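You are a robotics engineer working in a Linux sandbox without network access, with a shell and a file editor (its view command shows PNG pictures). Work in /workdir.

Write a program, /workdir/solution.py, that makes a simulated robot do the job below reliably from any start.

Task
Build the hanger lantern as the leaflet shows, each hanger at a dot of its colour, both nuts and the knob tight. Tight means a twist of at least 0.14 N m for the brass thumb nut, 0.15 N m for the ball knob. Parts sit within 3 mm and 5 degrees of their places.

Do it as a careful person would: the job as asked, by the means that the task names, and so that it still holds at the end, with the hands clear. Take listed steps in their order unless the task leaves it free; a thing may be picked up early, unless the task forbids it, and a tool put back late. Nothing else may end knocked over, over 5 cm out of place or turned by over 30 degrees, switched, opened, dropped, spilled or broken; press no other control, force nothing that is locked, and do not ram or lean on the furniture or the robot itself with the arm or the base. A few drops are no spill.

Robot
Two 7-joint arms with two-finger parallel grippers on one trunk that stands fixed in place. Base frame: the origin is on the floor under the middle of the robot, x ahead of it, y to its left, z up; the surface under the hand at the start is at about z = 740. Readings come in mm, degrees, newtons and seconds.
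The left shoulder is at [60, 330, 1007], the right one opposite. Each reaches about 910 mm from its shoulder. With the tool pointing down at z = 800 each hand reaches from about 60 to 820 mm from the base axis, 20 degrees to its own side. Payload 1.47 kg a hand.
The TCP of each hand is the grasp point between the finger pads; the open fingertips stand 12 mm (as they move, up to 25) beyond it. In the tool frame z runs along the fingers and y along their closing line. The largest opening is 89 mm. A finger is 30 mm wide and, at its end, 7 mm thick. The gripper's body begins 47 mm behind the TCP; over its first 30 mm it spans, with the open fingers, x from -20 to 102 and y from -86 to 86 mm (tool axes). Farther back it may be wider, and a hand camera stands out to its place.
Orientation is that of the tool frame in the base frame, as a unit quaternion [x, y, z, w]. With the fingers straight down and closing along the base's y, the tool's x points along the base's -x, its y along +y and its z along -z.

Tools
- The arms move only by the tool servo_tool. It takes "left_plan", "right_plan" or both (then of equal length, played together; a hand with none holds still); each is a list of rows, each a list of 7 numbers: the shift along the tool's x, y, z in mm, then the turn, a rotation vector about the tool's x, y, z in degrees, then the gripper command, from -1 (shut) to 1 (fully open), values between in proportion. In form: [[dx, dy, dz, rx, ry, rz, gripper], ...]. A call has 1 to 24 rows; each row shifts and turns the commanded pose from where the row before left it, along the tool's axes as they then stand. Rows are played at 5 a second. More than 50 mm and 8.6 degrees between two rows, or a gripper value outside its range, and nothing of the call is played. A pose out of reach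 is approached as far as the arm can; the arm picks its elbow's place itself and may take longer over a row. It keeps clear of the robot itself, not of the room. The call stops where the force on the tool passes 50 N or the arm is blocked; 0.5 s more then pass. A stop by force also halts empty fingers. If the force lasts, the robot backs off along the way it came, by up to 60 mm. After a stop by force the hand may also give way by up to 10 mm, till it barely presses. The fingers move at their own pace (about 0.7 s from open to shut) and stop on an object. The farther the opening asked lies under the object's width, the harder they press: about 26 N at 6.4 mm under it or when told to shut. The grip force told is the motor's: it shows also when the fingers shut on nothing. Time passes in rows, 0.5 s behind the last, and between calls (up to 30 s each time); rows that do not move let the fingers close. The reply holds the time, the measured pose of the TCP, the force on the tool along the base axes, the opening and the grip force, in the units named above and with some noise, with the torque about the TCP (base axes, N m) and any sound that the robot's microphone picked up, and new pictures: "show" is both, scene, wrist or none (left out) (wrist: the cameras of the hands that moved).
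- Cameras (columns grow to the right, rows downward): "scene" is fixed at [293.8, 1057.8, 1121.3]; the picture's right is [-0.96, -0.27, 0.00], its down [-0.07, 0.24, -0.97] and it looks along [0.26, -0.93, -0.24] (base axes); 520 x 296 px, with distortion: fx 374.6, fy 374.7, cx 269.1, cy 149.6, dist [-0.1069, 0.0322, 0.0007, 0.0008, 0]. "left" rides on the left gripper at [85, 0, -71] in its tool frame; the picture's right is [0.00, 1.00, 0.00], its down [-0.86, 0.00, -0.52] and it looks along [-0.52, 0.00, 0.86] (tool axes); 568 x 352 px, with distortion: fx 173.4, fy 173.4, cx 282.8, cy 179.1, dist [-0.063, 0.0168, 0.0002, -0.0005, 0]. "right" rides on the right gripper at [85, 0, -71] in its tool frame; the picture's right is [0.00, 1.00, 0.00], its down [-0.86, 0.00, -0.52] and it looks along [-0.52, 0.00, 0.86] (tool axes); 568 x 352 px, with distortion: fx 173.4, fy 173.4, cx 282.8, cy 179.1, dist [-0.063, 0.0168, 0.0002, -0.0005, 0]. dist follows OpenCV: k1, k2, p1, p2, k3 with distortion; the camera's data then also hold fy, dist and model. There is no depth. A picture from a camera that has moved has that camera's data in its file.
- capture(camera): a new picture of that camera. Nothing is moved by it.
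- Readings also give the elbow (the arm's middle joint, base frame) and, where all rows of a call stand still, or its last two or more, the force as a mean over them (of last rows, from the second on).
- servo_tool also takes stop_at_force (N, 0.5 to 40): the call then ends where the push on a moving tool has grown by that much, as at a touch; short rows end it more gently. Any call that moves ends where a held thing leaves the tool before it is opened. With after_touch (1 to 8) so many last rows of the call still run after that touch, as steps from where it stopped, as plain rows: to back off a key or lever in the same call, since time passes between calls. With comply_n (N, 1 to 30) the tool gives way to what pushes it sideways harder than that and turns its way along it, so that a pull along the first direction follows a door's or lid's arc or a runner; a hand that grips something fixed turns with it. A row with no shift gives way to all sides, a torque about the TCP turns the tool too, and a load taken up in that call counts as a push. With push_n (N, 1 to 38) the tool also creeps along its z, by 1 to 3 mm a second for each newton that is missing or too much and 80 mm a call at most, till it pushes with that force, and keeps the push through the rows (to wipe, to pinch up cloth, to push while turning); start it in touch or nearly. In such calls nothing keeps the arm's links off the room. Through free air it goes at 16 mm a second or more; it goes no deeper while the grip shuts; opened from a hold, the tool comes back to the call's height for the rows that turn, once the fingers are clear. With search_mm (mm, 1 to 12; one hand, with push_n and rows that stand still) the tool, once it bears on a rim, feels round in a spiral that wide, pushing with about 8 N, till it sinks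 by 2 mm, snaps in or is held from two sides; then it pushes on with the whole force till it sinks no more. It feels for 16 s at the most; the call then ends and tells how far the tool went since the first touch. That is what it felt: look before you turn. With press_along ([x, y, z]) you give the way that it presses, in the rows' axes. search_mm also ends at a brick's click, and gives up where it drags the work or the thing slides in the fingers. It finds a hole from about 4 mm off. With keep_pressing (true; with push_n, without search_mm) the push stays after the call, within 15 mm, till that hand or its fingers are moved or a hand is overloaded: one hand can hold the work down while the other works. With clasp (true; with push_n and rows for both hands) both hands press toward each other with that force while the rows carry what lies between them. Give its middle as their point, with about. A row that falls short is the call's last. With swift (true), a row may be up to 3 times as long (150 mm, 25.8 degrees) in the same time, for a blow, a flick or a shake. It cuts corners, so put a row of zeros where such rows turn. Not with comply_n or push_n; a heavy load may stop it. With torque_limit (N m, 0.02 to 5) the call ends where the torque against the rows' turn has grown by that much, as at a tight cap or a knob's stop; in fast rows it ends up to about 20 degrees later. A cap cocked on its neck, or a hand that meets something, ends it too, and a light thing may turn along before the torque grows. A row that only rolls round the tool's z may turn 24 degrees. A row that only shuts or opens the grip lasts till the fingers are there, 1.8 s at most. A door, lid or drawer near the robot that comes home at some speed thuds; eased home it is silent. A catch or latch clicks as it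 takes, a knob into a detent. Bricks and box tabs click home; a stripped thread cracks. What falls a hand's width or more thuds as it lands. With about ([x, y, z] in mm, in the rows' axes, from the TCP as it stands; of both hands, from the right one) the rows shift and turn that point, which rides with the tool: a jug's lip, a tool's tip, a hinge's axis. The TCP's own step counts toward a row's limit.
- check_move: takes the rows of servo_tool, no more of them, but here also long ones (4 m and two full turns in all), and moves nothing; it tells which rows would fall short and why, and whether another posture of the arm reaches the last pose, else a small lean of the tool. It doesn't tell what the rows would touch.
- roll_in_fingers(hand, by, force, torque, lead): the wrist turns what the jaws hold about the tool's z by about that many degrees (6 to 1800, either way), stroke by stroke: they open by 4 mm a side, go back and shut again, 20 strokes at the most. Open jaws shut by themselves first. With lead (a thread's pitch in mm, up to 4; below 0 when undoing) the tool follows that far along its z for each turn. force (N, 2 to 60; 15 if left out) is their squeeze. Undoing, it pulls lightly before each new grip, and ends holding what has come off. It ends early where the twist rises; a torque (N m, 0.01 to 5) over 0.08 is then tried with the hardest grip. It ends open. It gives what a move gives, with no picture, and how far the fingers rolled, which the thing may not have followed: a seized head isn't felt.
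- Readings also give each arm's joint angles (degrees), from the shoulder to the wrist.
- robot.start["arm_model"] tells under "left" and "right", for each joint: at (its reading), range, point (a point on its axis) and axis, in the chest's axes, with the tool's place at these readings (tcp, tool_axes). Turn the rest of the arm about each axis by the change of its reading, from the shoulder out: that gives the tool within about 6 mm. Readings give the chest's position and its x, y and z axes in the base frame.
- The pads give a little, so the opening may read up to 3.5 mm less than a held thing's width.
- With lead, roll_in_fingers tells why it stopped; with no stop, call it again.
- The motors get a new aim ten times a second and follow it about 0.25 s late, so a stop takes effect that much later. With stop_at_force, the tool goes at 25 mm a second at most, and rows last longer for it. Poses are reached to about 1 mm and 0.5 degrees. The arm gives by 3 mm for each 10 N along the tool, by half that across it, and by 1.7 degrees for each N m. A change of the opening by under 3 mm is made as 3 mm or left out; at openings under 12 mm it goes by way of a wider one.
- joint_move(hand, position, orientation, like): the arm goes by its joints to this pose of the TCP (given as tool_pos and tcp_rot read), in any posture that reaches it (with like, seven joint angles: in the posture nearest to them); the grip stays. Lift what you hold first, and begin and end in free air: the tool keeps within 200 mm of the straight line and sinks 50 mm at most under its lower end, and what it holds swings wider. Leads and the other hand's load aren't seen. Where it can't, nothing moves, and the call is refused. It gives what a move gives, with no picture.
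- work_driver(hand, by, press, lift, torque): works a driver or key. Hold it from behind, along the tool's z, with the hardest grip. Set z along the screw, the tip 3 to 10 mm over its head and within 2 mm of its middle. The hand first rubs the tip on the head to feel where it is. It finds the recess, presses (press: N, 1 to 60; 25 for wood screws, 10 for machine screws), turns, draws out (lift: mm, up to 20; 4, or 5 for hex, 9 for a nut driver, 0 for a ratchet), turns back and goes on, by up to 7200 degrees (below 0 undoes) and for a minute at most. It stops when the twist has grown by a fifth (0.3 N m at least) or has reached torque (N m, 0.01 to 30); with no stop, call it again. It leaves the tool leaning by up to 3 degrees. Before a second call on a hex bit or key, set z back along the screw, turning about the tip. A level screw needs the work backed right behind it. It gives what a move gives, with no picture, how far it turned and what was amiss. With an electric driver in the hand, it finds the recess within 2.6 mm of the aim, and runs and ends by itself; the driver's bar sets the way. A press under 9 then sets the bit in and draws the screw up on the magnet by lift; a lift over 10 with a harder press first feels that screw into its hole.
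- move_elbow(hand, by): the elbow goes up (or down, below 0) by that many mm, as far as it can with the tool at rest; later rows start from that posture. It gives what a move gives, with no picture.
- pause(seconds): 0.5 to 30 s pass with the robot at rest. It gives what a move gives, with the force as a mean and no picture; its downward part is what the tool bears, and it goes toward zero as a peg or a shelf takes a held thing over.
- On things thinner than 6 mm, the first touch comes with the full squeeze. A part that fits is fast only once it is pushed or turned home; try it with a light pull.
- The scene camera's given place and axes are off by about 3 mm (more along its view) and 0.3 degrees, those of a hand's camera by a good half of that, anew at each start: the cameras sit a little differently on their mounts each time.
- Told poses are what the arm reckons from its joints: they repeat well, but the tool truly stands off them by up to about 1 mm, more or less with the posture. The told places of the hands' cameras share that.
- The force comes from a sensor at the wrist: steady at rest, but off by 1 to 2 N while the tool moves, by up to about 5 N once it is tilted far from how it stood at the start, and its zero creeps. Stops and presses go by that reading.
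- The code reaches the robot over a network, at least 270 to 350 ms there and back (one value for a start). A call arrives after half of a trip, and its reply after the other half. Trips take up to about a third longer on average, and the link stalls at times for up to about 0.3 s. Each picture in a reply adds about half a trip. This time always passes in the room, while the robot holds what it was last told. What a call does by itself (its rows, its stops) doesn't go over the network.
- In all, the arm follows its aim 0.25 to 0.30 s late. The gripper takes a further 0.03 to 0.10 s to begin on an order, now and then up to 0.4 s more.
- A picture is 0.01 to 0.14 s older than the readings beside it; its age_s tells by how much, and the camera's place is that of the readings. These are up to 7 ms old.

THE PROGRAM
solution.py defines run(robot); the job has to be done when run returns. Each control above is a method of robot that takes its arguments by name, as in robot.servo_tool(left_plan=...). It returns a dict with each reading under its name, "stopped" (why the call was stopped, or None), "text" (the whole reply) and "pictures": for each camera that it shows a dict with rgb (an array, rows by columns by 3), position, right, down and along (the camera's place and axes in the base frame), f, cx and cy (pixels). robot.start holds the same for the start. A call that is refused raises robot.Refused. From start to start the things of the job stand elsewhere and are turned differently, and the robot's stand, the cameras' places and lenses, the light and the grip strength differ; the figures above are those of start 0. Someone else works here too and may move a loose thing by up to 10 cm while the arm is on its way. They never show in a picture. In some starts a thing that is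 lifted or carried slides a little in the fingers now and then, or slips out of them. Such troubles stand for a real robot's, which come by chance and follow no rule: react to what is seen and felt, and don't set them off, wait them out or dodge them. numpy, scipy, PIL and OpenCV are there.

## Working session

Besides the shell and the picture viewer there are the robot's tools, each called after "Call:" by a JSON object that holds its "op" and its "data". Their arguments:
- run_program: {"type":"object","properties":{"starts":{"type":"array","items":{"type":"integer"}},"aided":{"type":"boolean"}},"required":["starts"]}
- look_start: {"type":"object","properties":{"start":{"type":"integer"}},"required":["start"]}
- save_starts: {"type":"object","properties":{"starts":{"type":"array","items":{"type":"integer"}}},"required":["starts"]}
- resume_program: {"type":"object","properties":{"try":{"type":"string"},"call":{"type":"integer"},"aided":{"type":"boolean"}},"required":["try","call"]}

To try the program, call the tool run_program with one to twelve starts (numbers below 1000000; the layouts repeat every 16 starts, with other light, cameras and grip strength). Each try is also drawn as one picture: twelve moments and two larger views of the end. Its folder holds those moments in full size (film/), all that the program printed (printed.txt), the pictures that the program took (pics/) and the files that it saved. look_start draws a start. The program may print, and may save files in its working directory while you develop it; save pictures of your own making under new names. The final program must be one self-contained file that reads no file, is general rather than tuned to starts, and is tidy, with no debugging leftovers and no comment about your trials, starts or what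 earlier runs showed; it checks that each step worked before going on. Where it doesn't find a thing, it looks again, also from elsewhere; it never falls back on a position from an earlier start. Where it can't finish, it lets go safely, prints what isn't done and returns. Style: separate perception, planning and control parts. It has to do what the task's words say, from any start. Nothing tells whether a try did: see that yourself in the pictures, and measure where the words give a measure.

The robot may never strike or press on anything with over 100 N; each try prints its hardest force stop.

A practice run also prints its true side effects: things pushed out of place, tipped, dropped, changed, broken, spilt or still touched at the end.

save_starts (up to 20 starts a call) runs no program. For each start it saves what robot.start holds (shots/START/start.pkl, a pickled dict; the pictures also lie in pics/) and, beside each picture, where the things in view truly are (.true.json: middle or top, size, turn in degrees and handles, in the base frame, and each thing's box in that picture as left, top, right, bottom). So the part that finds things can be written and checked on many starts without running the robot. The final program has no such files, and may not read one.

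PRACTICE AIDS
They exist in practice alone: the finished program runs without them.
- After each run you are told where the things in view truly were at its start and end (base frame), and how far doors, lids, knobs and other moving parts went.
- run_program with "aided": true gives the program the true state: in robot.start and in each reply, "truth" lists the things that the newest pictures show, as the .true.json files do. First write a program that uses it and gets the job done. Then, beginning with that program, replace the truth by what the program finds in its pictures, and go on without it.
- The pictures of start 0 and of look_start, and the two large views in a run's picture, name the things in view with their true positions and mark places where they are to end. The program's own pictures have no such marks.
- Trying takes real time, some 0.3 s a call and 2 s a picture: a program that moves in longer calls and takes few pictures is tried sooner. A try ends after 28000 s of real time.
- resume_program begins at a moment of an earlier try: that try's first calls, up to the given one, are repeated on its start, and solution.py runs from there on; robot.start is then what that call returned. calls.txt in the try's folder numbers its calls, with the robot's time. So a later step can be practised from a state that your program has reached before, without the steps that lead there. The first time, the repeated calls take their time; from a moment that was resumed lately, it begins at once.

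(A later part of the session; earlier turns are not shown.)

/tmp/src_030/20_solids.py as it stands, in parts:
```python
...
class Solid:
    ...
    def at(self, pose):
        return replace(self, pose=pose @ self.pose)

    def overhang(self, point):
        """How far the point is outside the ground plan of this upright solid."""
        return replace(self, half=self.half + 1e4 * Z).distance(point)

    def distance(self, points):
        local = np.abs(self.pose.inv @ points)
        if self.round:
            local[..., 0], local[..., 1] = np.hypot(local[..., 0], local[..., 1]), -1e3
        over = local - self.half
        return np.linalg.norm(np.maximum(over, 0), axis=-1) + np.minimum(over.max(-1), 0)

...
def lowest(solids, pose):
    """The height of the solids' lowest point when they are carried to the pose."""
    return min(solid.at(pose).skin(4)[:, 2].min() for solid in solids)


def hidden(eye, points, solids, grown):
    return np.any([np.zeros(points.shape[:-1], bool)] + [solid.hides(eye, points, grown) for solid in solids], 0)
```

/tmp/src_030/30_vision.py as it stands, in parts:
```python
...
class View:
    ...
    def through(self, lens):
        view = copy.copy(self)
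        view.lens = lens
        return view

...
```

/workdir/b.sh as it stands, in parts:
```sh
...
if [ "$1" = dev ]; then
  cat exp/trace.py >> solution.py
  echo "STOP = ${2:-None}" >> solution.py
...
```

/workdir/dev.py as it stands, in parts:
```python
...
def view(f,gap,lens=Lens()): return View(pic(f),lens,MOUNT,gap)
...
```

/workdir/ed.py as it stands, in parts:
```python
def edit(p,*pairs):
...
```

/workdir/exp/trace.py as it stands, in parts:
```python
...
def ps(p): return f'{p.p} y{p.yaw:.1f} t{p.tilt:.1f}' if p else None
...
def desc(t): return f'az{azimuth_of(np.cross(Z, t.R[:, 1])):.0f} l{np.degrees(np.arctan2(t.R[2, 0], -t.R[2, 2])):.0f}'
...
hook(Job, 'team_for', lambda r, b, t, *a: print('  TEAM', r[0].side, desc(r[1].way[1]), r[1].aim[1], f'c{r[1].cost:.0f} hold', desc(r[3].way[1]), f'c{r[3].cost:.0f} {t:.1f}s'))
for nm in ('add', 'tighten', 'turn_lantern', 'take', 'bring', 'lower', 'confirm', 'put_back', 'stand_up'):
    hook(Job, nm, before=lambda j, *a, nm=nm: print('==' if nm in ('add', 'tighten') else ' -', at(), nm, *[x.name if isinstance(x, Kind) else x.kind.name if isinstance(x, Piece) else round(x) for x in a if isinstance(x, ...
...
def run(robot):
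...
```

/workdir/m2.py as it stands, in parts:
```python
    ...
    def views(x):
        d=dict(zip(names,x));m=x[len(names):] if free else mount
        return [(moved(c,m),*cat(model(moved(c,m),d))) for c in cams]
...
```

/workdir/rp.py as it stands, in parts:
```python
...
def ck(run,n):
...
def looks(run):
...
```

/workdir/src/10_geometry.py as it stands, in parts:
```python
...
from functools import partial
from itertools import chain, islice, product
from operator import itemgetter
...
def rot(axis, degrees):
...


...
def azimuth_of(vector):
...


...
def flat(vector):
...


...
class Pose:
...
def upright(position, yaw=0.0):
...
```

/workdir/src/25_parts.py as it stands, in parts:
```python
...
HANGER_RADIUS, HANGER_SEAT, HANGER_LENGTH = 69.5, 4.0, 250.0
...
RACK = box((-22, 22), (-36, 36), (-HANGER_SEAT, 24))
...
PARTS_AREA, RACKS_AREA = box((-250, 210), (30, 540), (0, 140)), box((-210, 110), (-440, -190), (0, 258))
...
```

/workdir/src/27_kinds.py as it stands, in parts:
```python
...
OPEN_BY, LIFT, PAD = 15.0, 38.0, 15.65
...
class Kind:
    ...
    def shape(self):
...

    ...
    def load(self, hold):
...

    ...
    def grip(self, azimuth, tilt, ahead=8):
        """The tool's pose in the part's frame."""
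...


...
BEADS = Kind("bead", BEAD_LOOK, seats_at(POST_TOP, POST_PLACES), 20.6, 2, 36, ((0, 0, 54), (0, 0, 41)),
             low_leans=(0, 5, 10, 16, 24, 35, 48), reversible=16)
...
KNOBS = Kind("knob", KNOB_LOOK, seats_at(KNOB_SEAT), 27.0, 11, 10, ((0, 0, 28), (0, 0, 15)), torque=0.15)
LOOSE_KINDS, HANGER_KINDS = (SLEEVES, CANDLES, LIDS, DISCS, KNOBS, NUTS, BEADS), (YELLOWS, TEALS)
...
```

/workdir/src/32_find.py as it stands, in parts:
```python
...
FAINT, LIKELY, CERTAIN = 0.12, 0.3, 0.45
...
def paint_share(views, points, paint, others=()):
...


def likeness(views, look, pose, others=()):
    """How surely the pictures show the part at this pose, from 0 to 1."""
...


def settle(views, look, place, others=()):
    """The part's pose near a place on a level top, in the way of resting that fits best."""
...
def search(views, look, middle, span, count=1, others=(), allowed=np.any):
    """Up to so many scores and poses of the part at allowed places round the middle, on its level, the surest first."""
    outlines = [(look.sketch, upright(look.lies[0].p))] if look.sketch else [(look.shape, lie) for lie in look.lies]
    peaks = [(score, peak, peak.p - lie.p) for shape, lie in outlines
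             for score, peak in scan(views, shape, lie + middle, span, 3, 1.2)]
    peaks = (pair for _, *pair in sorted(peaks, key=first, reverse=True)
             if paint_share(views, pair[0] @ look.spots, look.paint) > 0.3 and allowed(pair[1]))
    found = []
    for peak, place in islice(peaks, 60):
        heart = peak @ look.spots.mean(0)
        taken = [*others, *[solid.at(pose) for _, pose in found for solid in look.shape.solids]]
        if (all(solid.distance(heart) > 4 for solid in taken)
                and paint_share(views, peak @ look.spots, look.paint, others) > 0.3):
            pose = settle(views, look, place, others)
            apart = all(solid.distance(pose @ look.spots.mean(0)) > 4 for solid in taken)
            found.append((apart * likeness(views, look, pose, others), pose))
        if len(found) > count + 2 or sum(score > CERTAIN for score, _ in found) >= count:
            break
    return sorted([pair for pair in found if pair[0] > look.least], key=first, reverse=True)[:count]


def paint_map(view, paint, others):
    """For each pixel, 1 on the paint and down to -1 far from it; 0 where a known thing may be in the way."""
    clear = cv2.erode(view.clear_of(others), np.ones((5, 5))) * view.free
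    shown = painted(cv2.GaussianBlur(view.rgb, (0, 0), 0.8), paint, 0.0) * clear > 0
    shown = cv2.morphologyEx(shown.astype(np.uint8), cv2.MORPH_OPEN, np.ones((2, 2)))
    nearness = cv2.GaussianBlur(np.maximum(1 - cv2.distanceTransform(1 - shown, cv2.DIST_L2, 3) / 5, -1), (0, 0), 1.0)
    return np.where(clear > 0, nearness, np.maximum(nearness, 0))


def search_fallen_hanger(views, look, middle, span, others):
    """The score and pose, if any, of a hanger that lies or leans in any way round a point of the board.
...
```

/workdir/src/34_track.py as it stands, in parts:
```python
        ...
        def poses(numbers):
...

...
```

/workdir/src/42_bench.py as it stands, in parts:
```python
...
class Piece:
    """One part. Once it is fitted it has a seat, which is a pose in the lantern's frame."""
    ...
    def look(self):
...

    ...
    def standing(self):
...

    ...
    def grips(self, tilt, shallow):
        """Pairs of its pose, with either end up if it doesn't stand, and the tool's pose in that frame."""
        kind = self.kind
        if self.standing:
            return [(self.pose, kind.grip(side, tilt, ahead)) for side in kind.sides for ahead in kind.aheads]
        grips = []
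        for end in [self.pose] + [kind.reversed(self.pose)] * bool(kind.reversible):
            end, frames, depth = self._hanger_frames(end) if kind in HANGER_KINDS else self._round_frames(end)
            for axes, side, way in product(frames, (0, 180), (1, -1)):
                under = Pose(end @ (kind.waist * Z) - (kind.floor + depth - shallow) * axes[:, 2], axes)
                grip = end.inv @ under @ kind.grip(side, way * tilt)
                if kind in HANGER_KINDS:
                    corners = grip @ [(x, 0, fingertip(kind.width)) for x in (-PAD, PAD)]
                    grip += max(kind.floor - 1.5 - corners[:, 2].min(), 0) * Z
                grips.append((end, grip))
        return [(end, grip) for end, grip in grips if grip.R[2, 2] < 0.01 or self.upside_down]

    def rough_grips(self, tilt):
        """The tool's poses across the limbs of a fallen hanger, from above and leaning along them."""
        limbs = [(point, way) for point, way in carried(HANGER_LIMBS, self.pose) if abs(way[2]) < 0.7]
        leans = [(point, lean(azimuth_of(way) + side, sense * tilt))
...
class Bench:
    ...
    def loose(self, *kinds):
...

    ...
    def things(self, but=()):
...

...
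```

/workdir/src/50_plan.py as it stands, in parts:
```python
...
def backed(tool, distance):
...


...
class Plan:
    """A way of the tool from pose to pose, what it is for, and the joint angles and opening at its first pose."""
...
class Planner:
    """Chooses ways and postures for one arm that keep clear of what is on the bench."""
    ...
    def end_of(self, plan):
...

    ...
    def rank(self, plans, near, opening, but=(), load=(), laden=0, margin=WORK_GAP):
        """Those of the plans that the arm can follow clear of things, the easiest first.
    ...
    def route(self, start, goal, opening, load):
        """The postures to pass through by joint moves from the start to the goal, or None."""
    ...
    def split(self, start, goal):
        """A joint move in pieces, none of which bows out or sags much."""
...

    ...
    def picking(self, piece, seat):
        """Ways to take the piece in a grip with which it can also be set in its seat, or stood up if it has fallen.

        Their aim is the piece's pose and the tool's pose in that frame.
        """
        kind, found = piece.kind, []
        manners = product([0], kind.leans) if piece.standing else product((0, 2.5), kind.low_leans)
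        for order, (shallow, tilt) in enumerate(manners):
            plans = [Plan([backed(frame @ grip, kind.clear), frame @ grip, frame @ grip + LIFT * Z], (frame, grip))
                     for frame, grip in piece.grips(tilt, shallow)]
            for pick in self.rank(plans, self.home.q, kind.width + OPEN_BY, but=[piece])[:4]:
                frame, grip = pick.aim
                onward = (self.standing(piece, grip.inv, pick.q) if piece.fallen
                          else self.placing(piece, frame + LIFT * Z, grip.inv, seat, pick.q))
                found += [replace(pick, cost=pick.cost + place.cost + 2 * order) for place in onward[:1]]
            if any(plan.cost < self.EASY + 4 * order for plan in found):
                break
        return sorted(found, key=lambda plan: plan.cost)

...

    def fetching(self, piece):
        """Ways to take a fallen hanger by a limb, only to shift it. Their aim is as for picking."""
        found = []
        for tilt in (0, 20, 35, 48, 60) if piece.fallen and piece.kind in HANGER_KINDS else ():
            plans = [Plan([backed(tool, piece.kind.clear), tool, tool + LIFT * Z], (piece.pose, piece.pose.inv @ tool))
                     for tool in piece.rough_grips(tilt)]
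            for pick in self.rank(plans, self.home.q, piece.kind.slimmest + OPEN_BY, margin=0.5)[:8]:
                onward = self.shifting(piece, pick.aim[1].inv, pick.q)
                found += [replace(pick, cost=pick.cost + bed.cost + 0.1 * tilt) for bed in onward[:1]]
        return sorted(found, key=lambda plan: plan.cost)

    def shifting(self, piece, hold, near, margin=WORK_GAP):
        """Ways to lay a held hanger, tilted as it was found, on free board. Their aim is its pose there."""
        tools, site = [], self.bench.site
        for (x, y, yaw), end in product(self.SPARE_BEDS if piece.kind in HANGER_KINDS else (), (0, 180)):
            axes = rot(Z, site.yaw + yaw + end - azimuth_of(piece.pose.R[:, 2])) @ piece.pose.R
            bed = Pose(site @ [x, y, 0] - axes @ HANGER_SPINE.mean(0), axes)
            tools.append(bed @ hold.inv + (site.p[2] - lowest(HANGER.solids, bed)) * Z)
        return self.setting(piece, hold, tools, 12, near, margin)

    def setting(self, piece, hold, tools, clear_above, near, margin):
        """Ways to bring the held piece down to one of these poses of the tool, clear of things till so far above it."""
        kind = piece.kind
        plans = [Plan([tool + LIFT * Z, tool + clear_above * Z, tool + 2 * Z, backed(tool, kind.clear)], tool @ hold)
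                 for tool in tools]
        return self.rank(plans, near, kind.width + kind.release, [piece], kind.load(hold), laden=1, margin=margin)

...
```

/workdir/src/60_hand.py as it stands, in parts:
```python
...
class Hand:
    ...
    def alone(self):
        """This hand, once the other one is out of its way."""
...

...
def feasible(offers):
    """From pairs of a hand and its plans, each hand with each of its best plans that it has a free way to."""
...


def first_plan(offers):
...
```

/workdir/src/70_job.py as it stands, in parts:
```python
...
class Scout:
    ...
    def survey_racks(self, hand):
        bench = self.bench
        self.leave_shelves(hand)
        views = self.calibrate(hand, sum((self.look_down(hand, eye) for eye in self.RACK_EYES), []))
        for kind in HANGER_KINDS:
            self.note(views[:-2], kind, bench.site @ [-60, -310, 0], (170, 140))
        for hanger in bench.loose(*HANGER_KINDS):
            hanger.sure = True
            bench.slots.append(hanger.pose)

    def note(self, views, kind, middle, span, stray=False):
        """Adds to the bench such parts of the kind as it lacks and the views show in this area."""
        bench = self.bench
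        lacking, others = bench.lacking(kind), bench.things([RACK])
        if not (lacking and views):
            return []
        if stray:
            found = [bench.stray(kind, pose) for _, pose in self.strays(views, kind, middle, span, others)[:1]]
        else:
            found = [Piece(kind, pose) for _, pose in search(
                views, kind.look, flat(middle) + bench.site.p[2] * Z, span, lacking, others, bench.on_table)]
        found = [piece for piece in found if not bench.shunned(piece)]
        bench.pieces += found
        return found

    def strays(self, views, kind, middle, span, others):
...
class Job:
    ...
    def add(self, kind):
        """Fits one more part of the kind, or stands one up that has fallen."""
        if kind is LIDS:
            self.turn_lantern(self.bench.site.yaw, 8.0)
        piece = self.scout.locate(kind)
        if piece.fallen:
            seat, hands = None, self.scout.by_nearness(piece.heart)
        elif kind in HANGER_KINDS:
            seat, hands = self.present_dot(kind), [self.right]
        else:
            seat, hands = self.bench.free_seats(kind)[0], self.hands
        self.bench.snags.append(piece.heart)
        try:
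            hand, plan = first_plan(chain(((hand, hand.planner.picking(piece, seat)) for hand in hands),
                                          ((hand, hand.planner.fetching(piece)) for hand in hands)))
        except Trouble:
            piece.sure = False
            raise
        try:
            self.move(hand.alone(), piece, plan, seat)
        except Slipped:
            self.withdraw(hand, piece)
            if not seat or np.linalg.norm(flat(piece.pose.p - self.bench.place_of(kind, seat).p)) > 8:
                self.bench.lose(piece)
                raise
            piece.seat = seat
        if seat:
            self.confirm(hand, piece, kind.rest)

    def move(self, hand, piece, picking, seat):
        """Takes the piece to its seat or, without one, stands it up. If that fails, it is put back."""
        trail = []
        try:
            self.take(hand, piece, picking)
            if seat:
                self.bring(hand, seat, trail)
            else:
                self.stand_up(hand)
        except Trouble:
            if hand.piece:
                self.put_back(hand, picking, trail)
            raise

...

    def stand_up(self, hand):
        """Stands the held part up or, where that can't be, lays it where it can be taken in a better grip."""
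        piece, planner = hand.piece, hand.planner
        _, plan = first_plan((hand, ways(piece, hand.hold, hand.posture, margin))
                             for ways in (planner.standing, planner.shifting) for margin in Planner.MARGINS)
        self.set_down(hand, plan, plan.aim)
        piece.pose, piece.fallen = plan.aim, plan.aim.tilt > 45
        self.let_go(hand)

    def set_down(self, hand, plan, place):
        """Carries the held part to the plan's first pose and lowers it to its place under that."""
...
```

View /workdir/v/m.png

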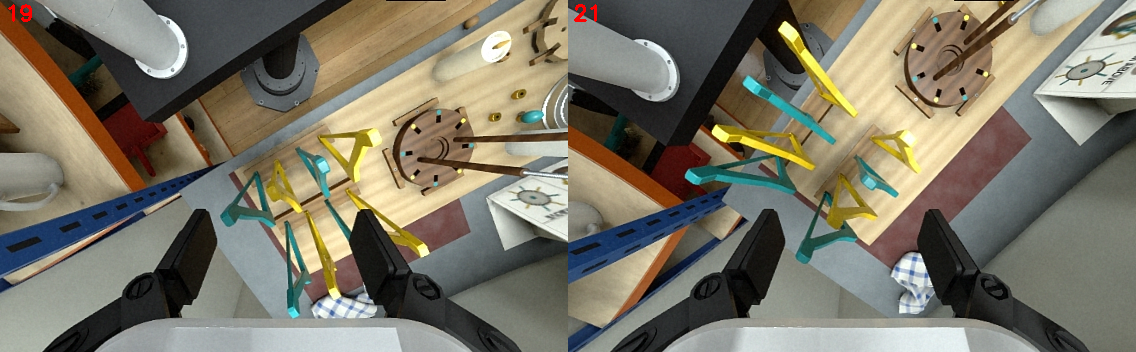

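```bash
cd /workdir && cat > /tmp/e.py <<'E'
import sys;sys.path.insert(0,'/workdir')
from ed import edit
edit('src/20_solids.py',('''def hidden(eye,''','''def overlap(shape, pose, other):
    """How deep two things of this shape reach into each other at these poses."""
    skin = other.inv @ pose @ np.concatenate([solid.skin(8) for solid in shape.solids])
    return -min(solid.distance(skin).min() for solid in shape.solids)


def hidden(eye,'''))
edit('src/32_find.py',(('    found = []\n    for peak, place in islice','def paint_map'),
'''    found = []
    for peak, place in islice(peaks, 60):
        heart = peak @ look.spots.mean(0)
        taken = [*others, *[solid.at(pose) for _, pose in found for solid in look.shape.solids]]
        if (all(solid.distance(heart) > 4 for solid in taken)
                and paint_share(views, peak @ look.spots, look.paint, others) > 0.3):
            pose = settle(views, look, place, others)
            apart = all(solid.distance(pose @ look.spots.mean(0)) > 4 for solid in others)
            found = distinct([*found, (apart * likeness(views, look, pose, others), pose)], look.shape)
        if len(found) > count + 2 or sum(score > CERTAIN for score, _ in found) >= count:
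            break
    return [pair for pair in found if pair[0] > look.least][:count]


def distinct(found, shape):
    """The scores and poses, the surest first, but for those that share their room with a surer one."""
    kept = []
    for score, pose in sorted(found, key=first, reverse=True):
        if all(overlap(shape, pose, other) < 2 for _, other in kept):
            kept.append((score, pose))
    return kept


'''))
E
python /tmp/e.py; cat dev.py | head -40; cat > t49.py <<'E'
from rp import *
from data import *
import time
from multiprocessing import Pool
def one(run):
    s=int(run.split('start')[1])%16;n=min(int(f.split('ck_')[1][:-4]) for f in glob.glob(f'runs/{run}/ck_*') if 'ck_0' not in f)
    j=ck(run,n);L=looks(run);c=[k for k in L if k<=n and 'right' in L[k]];b=j.bench
    V_=[view(L[k],g).through(j.right.lens) for k,g in zip(c,(88.7,88.7,25,25))];out=run
    for vs in (V_[:2],V_):
        b.pieces=[p for p in b.pieces if p.kind not in HANGER_KINDS];b.slots=[];err=[];sc=[]
        for i,kind in enumerate(HANGER_KINDS):
            f=search(vs,kind.look,flat(b.site@[-60,-310,0])+b.site.p[2]*Z,(170,140),4,b.things([RACK]),b.on_table)
            b.pieces+=[Piece(kind,p) for _,p in f]
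            T=np.array([b.site@[x,-224.5-55*k,4] for x in(-154,-14) for k in (i,i+2)])
            err+=[np.linalg.norm((T-p.p)[:,:2],axis=1).min() for _,p in f];sc+=[x for x,_ in f]
        out+=f' | n{len(err)} max {max(err):.1f} mean {np.mean(err):.1f} sc {min(sc):.2f}'
    return out
with Pool(2) as p:
    for r in p.imap(one,sorted(x.split('/')[1] for x in glob.glob('runs/03[01]_*')+glob.glob('runs/029*'))): print(r,flush=True)
E
python t49.py
```

```text
import glob,json,sys,time
for f in sorted(glob.glob('/workdir/src/*.py')): exec(compile(open(f).read(),f,'exec'))
from data import *
np.set_printoptions(precision=2,suppress=True,linewidth=200)
a=np.radians(31.16)
MOUNT0=Pose(np.array([85.05,0,-70.3]),np.array([[0,1,0],[-np.cos(a),0,-np.sin(a)],[-np.sin(a),0,np.cos(a)]]).T)
def V(*a): return np.array(a,float)
def pic(f):
    f=f.replace('.png','');d=json.load(open(f+'.json'));d['rgb']=cv2.imread(f+'.png')[:,:,::-1].copy();return d
def view(f,gap,lens=Lens()): return View(pic(f),lens,MOUNT,gap)
def draw(items,out='v/a.png',size=480,cols=3,pad=10):
    "items: (view,[(shape,pose,others)])"
    ims=[]
    for v,things in items:
        uv=np.concatenate([v.project(p@visible(v,s,p,o)[:,0]) for s,p,o in things])
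        if not len(uv): continue
        lo=np.maximum(uv.min(0)-pad,0).astype(int);hi=np.minimum(uv.max(0)+pad,v.rgb.shape[1::-1]).astype(int)
        k=size/max(hi-lo);im=cv2.resize(v.rgb[lo[1]:hi[1],lo[0]:hi[0],::-1].astype(np.uint8),None,fx=k,fy=k,interpolation=cv2.INTER_CUBIC)
        for p in np.clip(uv,-999,999): cv2.circle(im,tuple(((p-lo+.5)*k).astype(int)),1,(255,0,255),-1)
        ims.append(cv2.copyMakeBorder(im,0,size+2-im.shape[0],0,size+2-im.shape[1],0))
    cols=min(cols,len(ims))
    while len(ims)%cols:ims.append(ims[0]*0)
    cv2.imwrite(out,np.vstack([np.hstack(ims[i:i+cols]) for i in range(0,len(ims),cols)]))
import pickle
def lens_of(s,i=0): return Lens(Pose(*pickle.load(open('/workdir/seat.pkl','rb'))[s,i]))
def survey_views(s): return [view(f,0,lens_of(s)) for f in lefts(s)[2:]]
def v0(run,n,gap,side='left'): return view(f'/workdir/runs/{run:03d}_start0/pics/{n:03d}_{side}',gap,lens_of(0,side=='right'))
def dimfit(make,D,cases,reaches=(3,2.5,2,1.5,1.5,1.2),sig=1.):
    "cases: [views,pose,doubt,others]"
    K=list(D);D=dict(D);xs=[np.zeros(6) for c in cases]
    for it,reach in enumerate(reaches):
        H=np.eye(len(K))/sig**2;b=np.zeros(len(K));back=[];rs=[]
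        shapes=[make(D)]+[make({**D,k:D[k]+1e-4}) for k in K]
        for (vs,p0,doubt,oth),x in zip(cases,xs):
            doubt=np.array(doubt,float);p=nudged(p0,x*doubt);R=[];W=[];A=[];G=[]
            for v in vs:
                eye=p.inv@v.pose.p;m=shapes[0].outline(eye);k=v.unhidden(carried(m,p),oth)
                if not k.any(): continue
                f,n,w=v.snap(carried(m[k],p),reach);res=lambda q,pts:((v.project(q@pts)-f)*n).sum(1)
                r=res(p,m[k,0]);R.append(r);W.append(w/(1+(r/(.2*reach))**2)/.4**2)
029_start34 | n8 max 1.4 mean 1.1 sc 0.44 | n8 max 2.2 mean 1.2 sc 0.47
029_start38 | n8 max 1.3 mean 1.0 sc 0.46 | n8 max 1.4 mean 1.2 sc 0.44
029_start39 | n8 max 1.9 mean 1.0 sc 0.48 | n8 max 1.6 mean 0.8 sc 0.43multiprocessing.pool.RemoteTraceback: 
"""
Traceback (most recent call last):
  File "/workdir/t49.py", line 16, in one
    out+=f' | n{len(err)} max {max(err):.1f} mean {np.mean(err):.1f} sc {min(sc):.2f}'
                               ~~~^^^^^
ValueError: max() iterable argument is empty
"""

The above exception was the direct cause of the following exception:

Traceback (most recent call last):
  File "/workdir/t49.py", line 19, in <module>
    for r in p.imap(one,sorted(x.split('/')[1] for x in glob.glob('runs/03[01]_*')+glob.glob('runs/029*'))): print(r,flush=True)
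             ~~~~~~^^^^^^^^^^^^^^^^^^^^^^^^^^^^^^^^^^^^^^^^^^^^^^^^^^^^^^^^^^^^^^^^^^^^^^^^^^^^^^^^^^^^^^^^
ValueError: max() iterable argument is empty
```

```bash
cd /workdir && sed -i "s/+glob.glob('runs\/029\*')//" t49.py && python t49.py
```

```text
030_start50 | n8 max 1.1 mean 0.8 sc 0.50 | n8 max 1.9 mean 0.8 sc 0.44
030_start53 | n8 max 4.0 mean 2.8 sc 0.48 | n8 max 2.9 mean 2.6 sc 0.39
030_start54 | n8 max 1.6 mean 0.8 sc 0.48 | n8 max 1.1 mean 0.7 sc 0.46
030_start61 | n8 max 2.0 mean 1.2 sc 0.48 | n8 max 1.7 mean 1.1 sc 0.42
031_start17 | n8 max 1.5 mean 1.0 sc 0.43 | n8 max 1.7 mean 1.2 sc 0.37
031_start25 | n8 max 2.3 mean 1.5 sc 0.45 | n8 max 1.6 mean 1.5 sc 0.42
031_start52 | n8 max 4.2 mean 2.5 sc 0.41 | n8 max 3.5 mean 2.5 sc 0.36
031_start56 | n8 max 14.4 mean 2.7 sc 0.47 | n8 max 2.0 mean 1.1 sc 0.43
031_start58 | n8 max 1.4 mean 0.9 sc 0.48 | n8 max 1.3 mean 0.9 sc 0.46
031_start59 | n8 max 1.8 mean 0.8 sc 0.46 | n8 max 2.7 mean 0.8 sc 0.41
031_start60 | n8 max 1.9 mean 0.7 sc 0.44 | n8 max 2.8 mean 1.6 sc 0.38
031_start63 | n8 max 1.7 mean 1.3 sc 0.46 | n8 max 1.5 mean 1.0 sc 0.43
```

```bash
cd /workdir && cat > /tmp/e.py <<'E'
import sys;sys.path.insert(0,'/workdir')
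from ed import edit
edit('src/42_bench.py',
('''        return [(end, grip) for end, grip in grips if grip.R[2, 2] < 0.01 or self.upside_down]

    def rough_grips(self, tilt):
        """The tool's poses across the limbs of a fallen hanger, from above and leaning along them."""
''','''        return grips

    def fitting_grips(self, tilt, shallow):
        """Those of the grips that come from its top end, and so serve to set it upright."""
        return [(end, grip) for end, grip in self.grips(tilt, shallow) if grip.R[2, 2] < 0.01 or self.upside_down]

    def rough_grips(self, tilt):
        """The tool's poses in any grip that serves to shift it. A hanger is taken across a limb."""
        if self.kind not in HANGER_KINDS:
            return [end @ grip for end, grip in self.grips(tilt, 0)]
'''),
('''        if kind in HANGER_KINDS:
            fallen = pose.tilt > 6 or all(np.linalg.norm(pose.p - slot.p) > 8 for slot in self.slots)
        else:
            fallen = pose.tilt > 45 and kind is not BEADS
        return Piece(kind, pose, stray=True, fallen=fallen)
''','''        fallen = not self.racked(pose) if kind in HANGER_KINDS else pose.tilt > 45 and kind is not BEADS
        return Piece(kind, pose, stray=True, fallen=fallen)

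    def racked(self, hanger):
        """Whether a hanger at this pose stands as the racks hold it."""
        local = self.site.inv @ hanger
        return (local.tilt < 6 and abs(local.yaw) < 8 and abs(local.p[2] - HANGER_SEAT) < 5
                and RACKS_AREA.overhang(local.p) < 0)

    def add(self, piece):
        """Takes in a piece that has been found. A hanger in a rack shows where a slot is."""
        self.pieces.append(piece)
        if piece.kind in HANGER_KINDS and not piece.fallen:
            offsets = [np.linalg.norm(slot.p - piece.pose.p) for slot in self.slots]
            if min(offsets, default=np.inf) > 5:
                self.slots = [slot for slot, offset in zip(self.slots, offsets) if offset > 25] + [piece.pose]
'''))
edit('src/50_plan.py',
('for frame, grip in piece.grips(tilt, shallow)]','for frame, grip in piece.fitting_grips(tilt, shallow)]'),
(('    def fetching(self, piece):','    def setting('),
'''    def fetching(self, piece):
        """Ways to take the piece only to shift it to where it is easier to get at. Their aim is as for picking."""
        kind, found = piece.kind, []
        for tilt in (0, 20, 35, 48, 60, 70) if piece.fallen or kind not in HANGER_KINDS else ():
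            plans = [Plan([backed(tool, kind.clear), tool, tool + LIFT * Z], (piece.pose, piece.pose.inv @ tool))
                     for tool in piece.rough_grips(tilt)]
            for pick in self.rank(plans, self.home.q, (kind.slimmest or kind.width) + OPEN_BY, margin=0.5)[:6]:
                onward = self.shifting(piece, pick.aim[1].inv, pick.q)
                found += [replace(pick, cost=pick.cost + bed.cost + 0.1 * tilt) for bed in onward[:1]]
        return sorted(found, key=lambda plan: plan.cost)

    def shifting(self, piece, hold, near, margin=WORK_GAP):
        """Ways to lay the held piece, tilted as it was found, on free board elsewhere. Their aim is its pose there."""
        tools, site, heart = [], self.bench.site, piece.pose.inv @ piece.heart
        beds, step = (self.SPARE_BEDS, 180) if piece.kind in HANGER_KINDS else (self.SPARE_SPOTS, 45)
        depth = lowest(piece.kind.shape.solids, Pose(0 * Z, piece.pose.R))
        for (x, y, yaw), turn in product(beds, range(0, 360, step)):
            axes = rot(Z, site.yaw + yaw + turn - azimuth_of(piece.pose.R[:, 2])) @ piece.pose.R
            if np.linalg.norm(flat(site @ [x, y, 0] - piece.heart)) > 30:
                tools.append(Pose(site @ [x, y, -depth] - flat(axes @ heart), axes) @ hold.inv)
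        return self.setting(piece, hold, tools, 12, near, margin)

'''))
edit('src/70_job.py',
('''            self.note(views[:-2], kind, bench.site @ [-60, -310, 0], (170, 140))
        for hanger in bench.loose(*HANGER_KINDS):
            hanger.sure = True
            bench.slots.append(hanger.pose)
''','''            for hanger in self.note(views, kind, bench.site @ [-60, -310, 0], (170, 140)):
                hanger.sure = True
'''),
('''        bench.pieces += found
        return found
''','''        for piece in found:
            bench.add(piece)
        return found
'''),
(('''        self.bench.snags.append(piece.heart)
''','''        try:
            self.move(hand.alone()'''),
'''        self.bench.snags.append(piece.heart)
        hand, plan = next(feasible((hand, hand.planner.picking(piece, seat)) for hand in hands), (None, None))
        if not plan:
            piece.sure, seat = False, None
            hand, plan = first_plan((hand, hand.planner.fetching(piece)) for hand in hands)
'''),
('"""Fits one more part of the kind, or stands one up that has fallen."""','"""Fits one more part of the kind. One that has fallen or is hard to get at is only set down elsewhere."""'),
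('"""Takes the piece to its seat or, without one, stands it up. If that fails, it is put back."""','"""Takes the piece to its seat or, without one, to a better place. If that fails, it is put back."""'),
('                self.stand_up(hand)','                self.resettle(hand)'),
(('    def stand_up(self, hand):','        self.set_down(hand, plan, plan.aim)'),
'''    def resettle(self, hand):
        """Stands the held part up if it had fallen or, failing that, puts it where it can be taken in a better grip."""
        piece, planner = hand.piece, hand.planner
        manners = (planner.standing, planner.shifting) if piece.fallen else (planner.shifting,)
        _, plan = first_plan((hand, ways(piece, hand.hold, hand.posture, margin))
                             for ways in manners for margin in Planner.MARGINS)
'''))
edit('src/10_geometry.py',('from itertools import chain, islice','from itertools import islice'))
edit('exp/trace.py',("'stand_up'","'resettle'"))
E
python /tmp/e.py; grep -n "chain" src/*.py; cat t44.py; cat > t50.py <<'E'
from rp import *
from syn import desc
import time
for n in (622,626,702):
    j=ck('031_start59',n);p=j.bench.loose(KNOBS)[0];t=time.time()
    for h in j.hands:
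        r=h.planner.fetching(p);print(n,ps(p.pose),h.side,[(desc(k.way[1]),round(k.cost),h.route(k) is not None) for k in r[:4]],f'{time.time()-t:.1f}s')
        for k in r[:1]:
            hold=k.aim[1].inv;print(len(h.planner.standing(p,hold,k.q)));b=h.planner.shifting(p,hold,k.q)[0];print('  bed',ps(b.aim),desc(b.way[1]),b.cost,h.planner.route(h.planner.end_of(k),b.q,27,KNOBS.load(hold)) is not None)
            p2=Piece(KNOBS,b.aim,fallen=True);j.bench.pieces.remove(p);j.bench.pieces.append(p2);print('  then',[(desc(k.way[1]),round(k.cost)) for k in h.planner.picking(p2,None)[:2]]);j.bench.pieces.remove(p2);j.bench.pieces.append(p)
E
python t50.py
```

```text
src/50_plan.py:159:        """The quickest chain of clear joint moves from the first of the postures to the second; empty if none is."""
from syn import *
from t40 import fallen_cases
def solve(j,p,depth=0):
    b=j.bench;hs=j.scout.by_nearness(p.heart)
    for h in j.hands: h.q=h.planner.home.q;h.pose=h.aim=h.planner.home.way[0];h.piece=None;h.planner.stay(h.planner.home)
    try: h,pl=first_plan(chain(((h,h.planner.picking(p,None)) for h in hs),((h,h.planner.fetching(p)) for h in hs)))
    except Trouble: return 'NOPICK'
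    fr,g=pl.aim;P=h.planner;h.q=P.end_of(pl);h.pose=h.aim=pl.way[-1];h.piece=p;h.hold=g.inv;h.gap=12;b.pieces.remove(p);b.in_hand=[p]
    s=f'{h.side[0]} {desc(pl.way[1])} c{pl.cost:.0f} '
    try: _,p2=first_plan((h,w(p,h.hold,h.posture,m)) for w in (P.standing,P.shifting) for m in (1.2,-3))
    except Trouble: return s+'NOWAY'
    finally: b.pieces.append(p);b.in_hand=[]
    if p2.aim.tilt<45: return s+f'rack {desc(p2.way[1])} OK'
    p.pose=p2.aim;return s+f'shift {(b.site.inv@p.heart)[:2].round()} '+(solve(j,p,1) if not depth else 'AGAIN')
if __name__=='__main__':
  if len(sys.argv)<2:
    for run,n,j,p in fallen_cases():
        p.sure=True;t=time.time();print(run,n,solve(j,p),f'{time.time()-t:.0f}s')
  else:
    rng=np.random.default_rng(int(sys.argv[1]));k=0
    while k<int(sys.argv[2]):
        s=rng.choice(STARTS);done=rng.integers(8);j=at_hangers(s,done);b=j.bench;p=nearest(j,HANGER_KINDS[done//4]);p.fallen=p.stray=True
        from_=b.site.inv@p.pose.p+[rng.uniform(0,70),rng.uniform(0,60),0];az=rng.normal(0,50);c=from_+rng.uniform(130,260)*heading(az)
        R=rot(Z,az+rng.normal(0,25))@rot(Y,90*rng.choice([-1,1]))@rot(Z,90*rng.choice([-1,1]));c=b.under(b.site@[c[0],c[1],0]);p.pose=Pose(c+4.8*Z-R@[25,0,125],R)
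        pts=np.concatenate([q.skin(8) for q in p.solids])
        if min(q.distance(pts).min() for q in b.things([p])+b.floors())<-.5 or not b.on_table(c): continue
        k+=1;t=time.time();print(s,done,(b.site.inv@c)[:2].round(),round(azimuth_of(R[:,2])),solve(j,p),f'{time.time()-t:.0f}s',flush=True)
622 [685.7  247.5  760.24] y-108.5 t80.7 left [('az-105 l60', 25, True)] 1.0s
0
  bed [688.02 388.25 758.19] y-93.4 t80.7 az-90 l60 5.17612215380705 True
  then [('az90 l28', 36), ('az-90 l28', 40)]
622 [685.7  247.5  760.24] y-108.5 t80.7 right [] 4.0s
626 [685.79 246.56 756.35] y-114.4 t67.0 left [] 0.6s
626 [685.79 246.56 756.35] y-114.4 t67.0 right [] 0.9s
702 [684.73 246.93 757.46] y-105.8 t73.4 left [('az-103 l60', 21, True)] 1.0s
0
  bed [688.02 387.57 756.51] y-92.8 t73.4 az-90 l60 4.440441180375531 True
  then [('az90 l28', 32), ('az-90 l28', 40)]
702 [684.73 246.93 757.46] y-105.8 t73.4 right [] 3.8s
```

```bash
cd /workdir && ls && wc -l src/* && cat b.sh
```

```text
__pycache__
b.sh
cal0.py
data.py
dev.py
ed.py
exp
kin0.py
lens.pkl
lg.sh
lib0.py
m1.py
m2.py
m3.py
m4.py
m5.py
mont.py
mont2.py
mot0.py
pics
rp.py
runs
seat.pkl
sheet.py
shots
sm.sh
solution.py
src
start0
syn.py
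t1.py
t10.py
t11.py
t12.py
t13.py
t14.py
t15.py
t16.py
t17.py
t18.py
t19.py
t2.py
t20.py
t21.py
t22.py
t23.py
t24.py
t25.py
t26.py
t27.py
t28.py
t29.py
t3.py
t30.py
t31.py
t32.py
t33.py
t34.py
t35.py
t36.py
t37.py
t38.py
t39.py
t4.py
t40.py
t41.py
t42.py
t43.py
t44.py
t45.py
t46.py
t47.py
t48.py
t49.py
t5.py
t50.py
t6.py
t7.py
t8.py
t9.py
v
   115 src/10_geometry.py
   134 src/20_solids.py
   116 src/25_parts.py
   154 src/27_kinds.py
   188 src/30_vision.py
   157 src/32_find.py
    63 src/34_track.py
    76 src/40_kin.py
   196 src/42_bench.py
   349 src/50_plan.py
   198 src/60_hand.py
   553 src/70_job.py
  2299 total
#!/bin/bash
# b.sh final | b.sh dev [stop-expression] [resume-checkpoint]
cd /workdir; cat src/*.py > solution.py
if [ "$1" = dev ]; then
  cat exp/trace.py >> solution.py
  echo "STOP = ${2:-None}" >> solution.py
  echo "RESUME = '/workdir/runs/$3'" >> solution.py
  [ -f exp/patch.py ] && cat exp/patch.py >> solution.py
fi
python -c "exec(open('solution.py').read())" && wc -l solution.py
```

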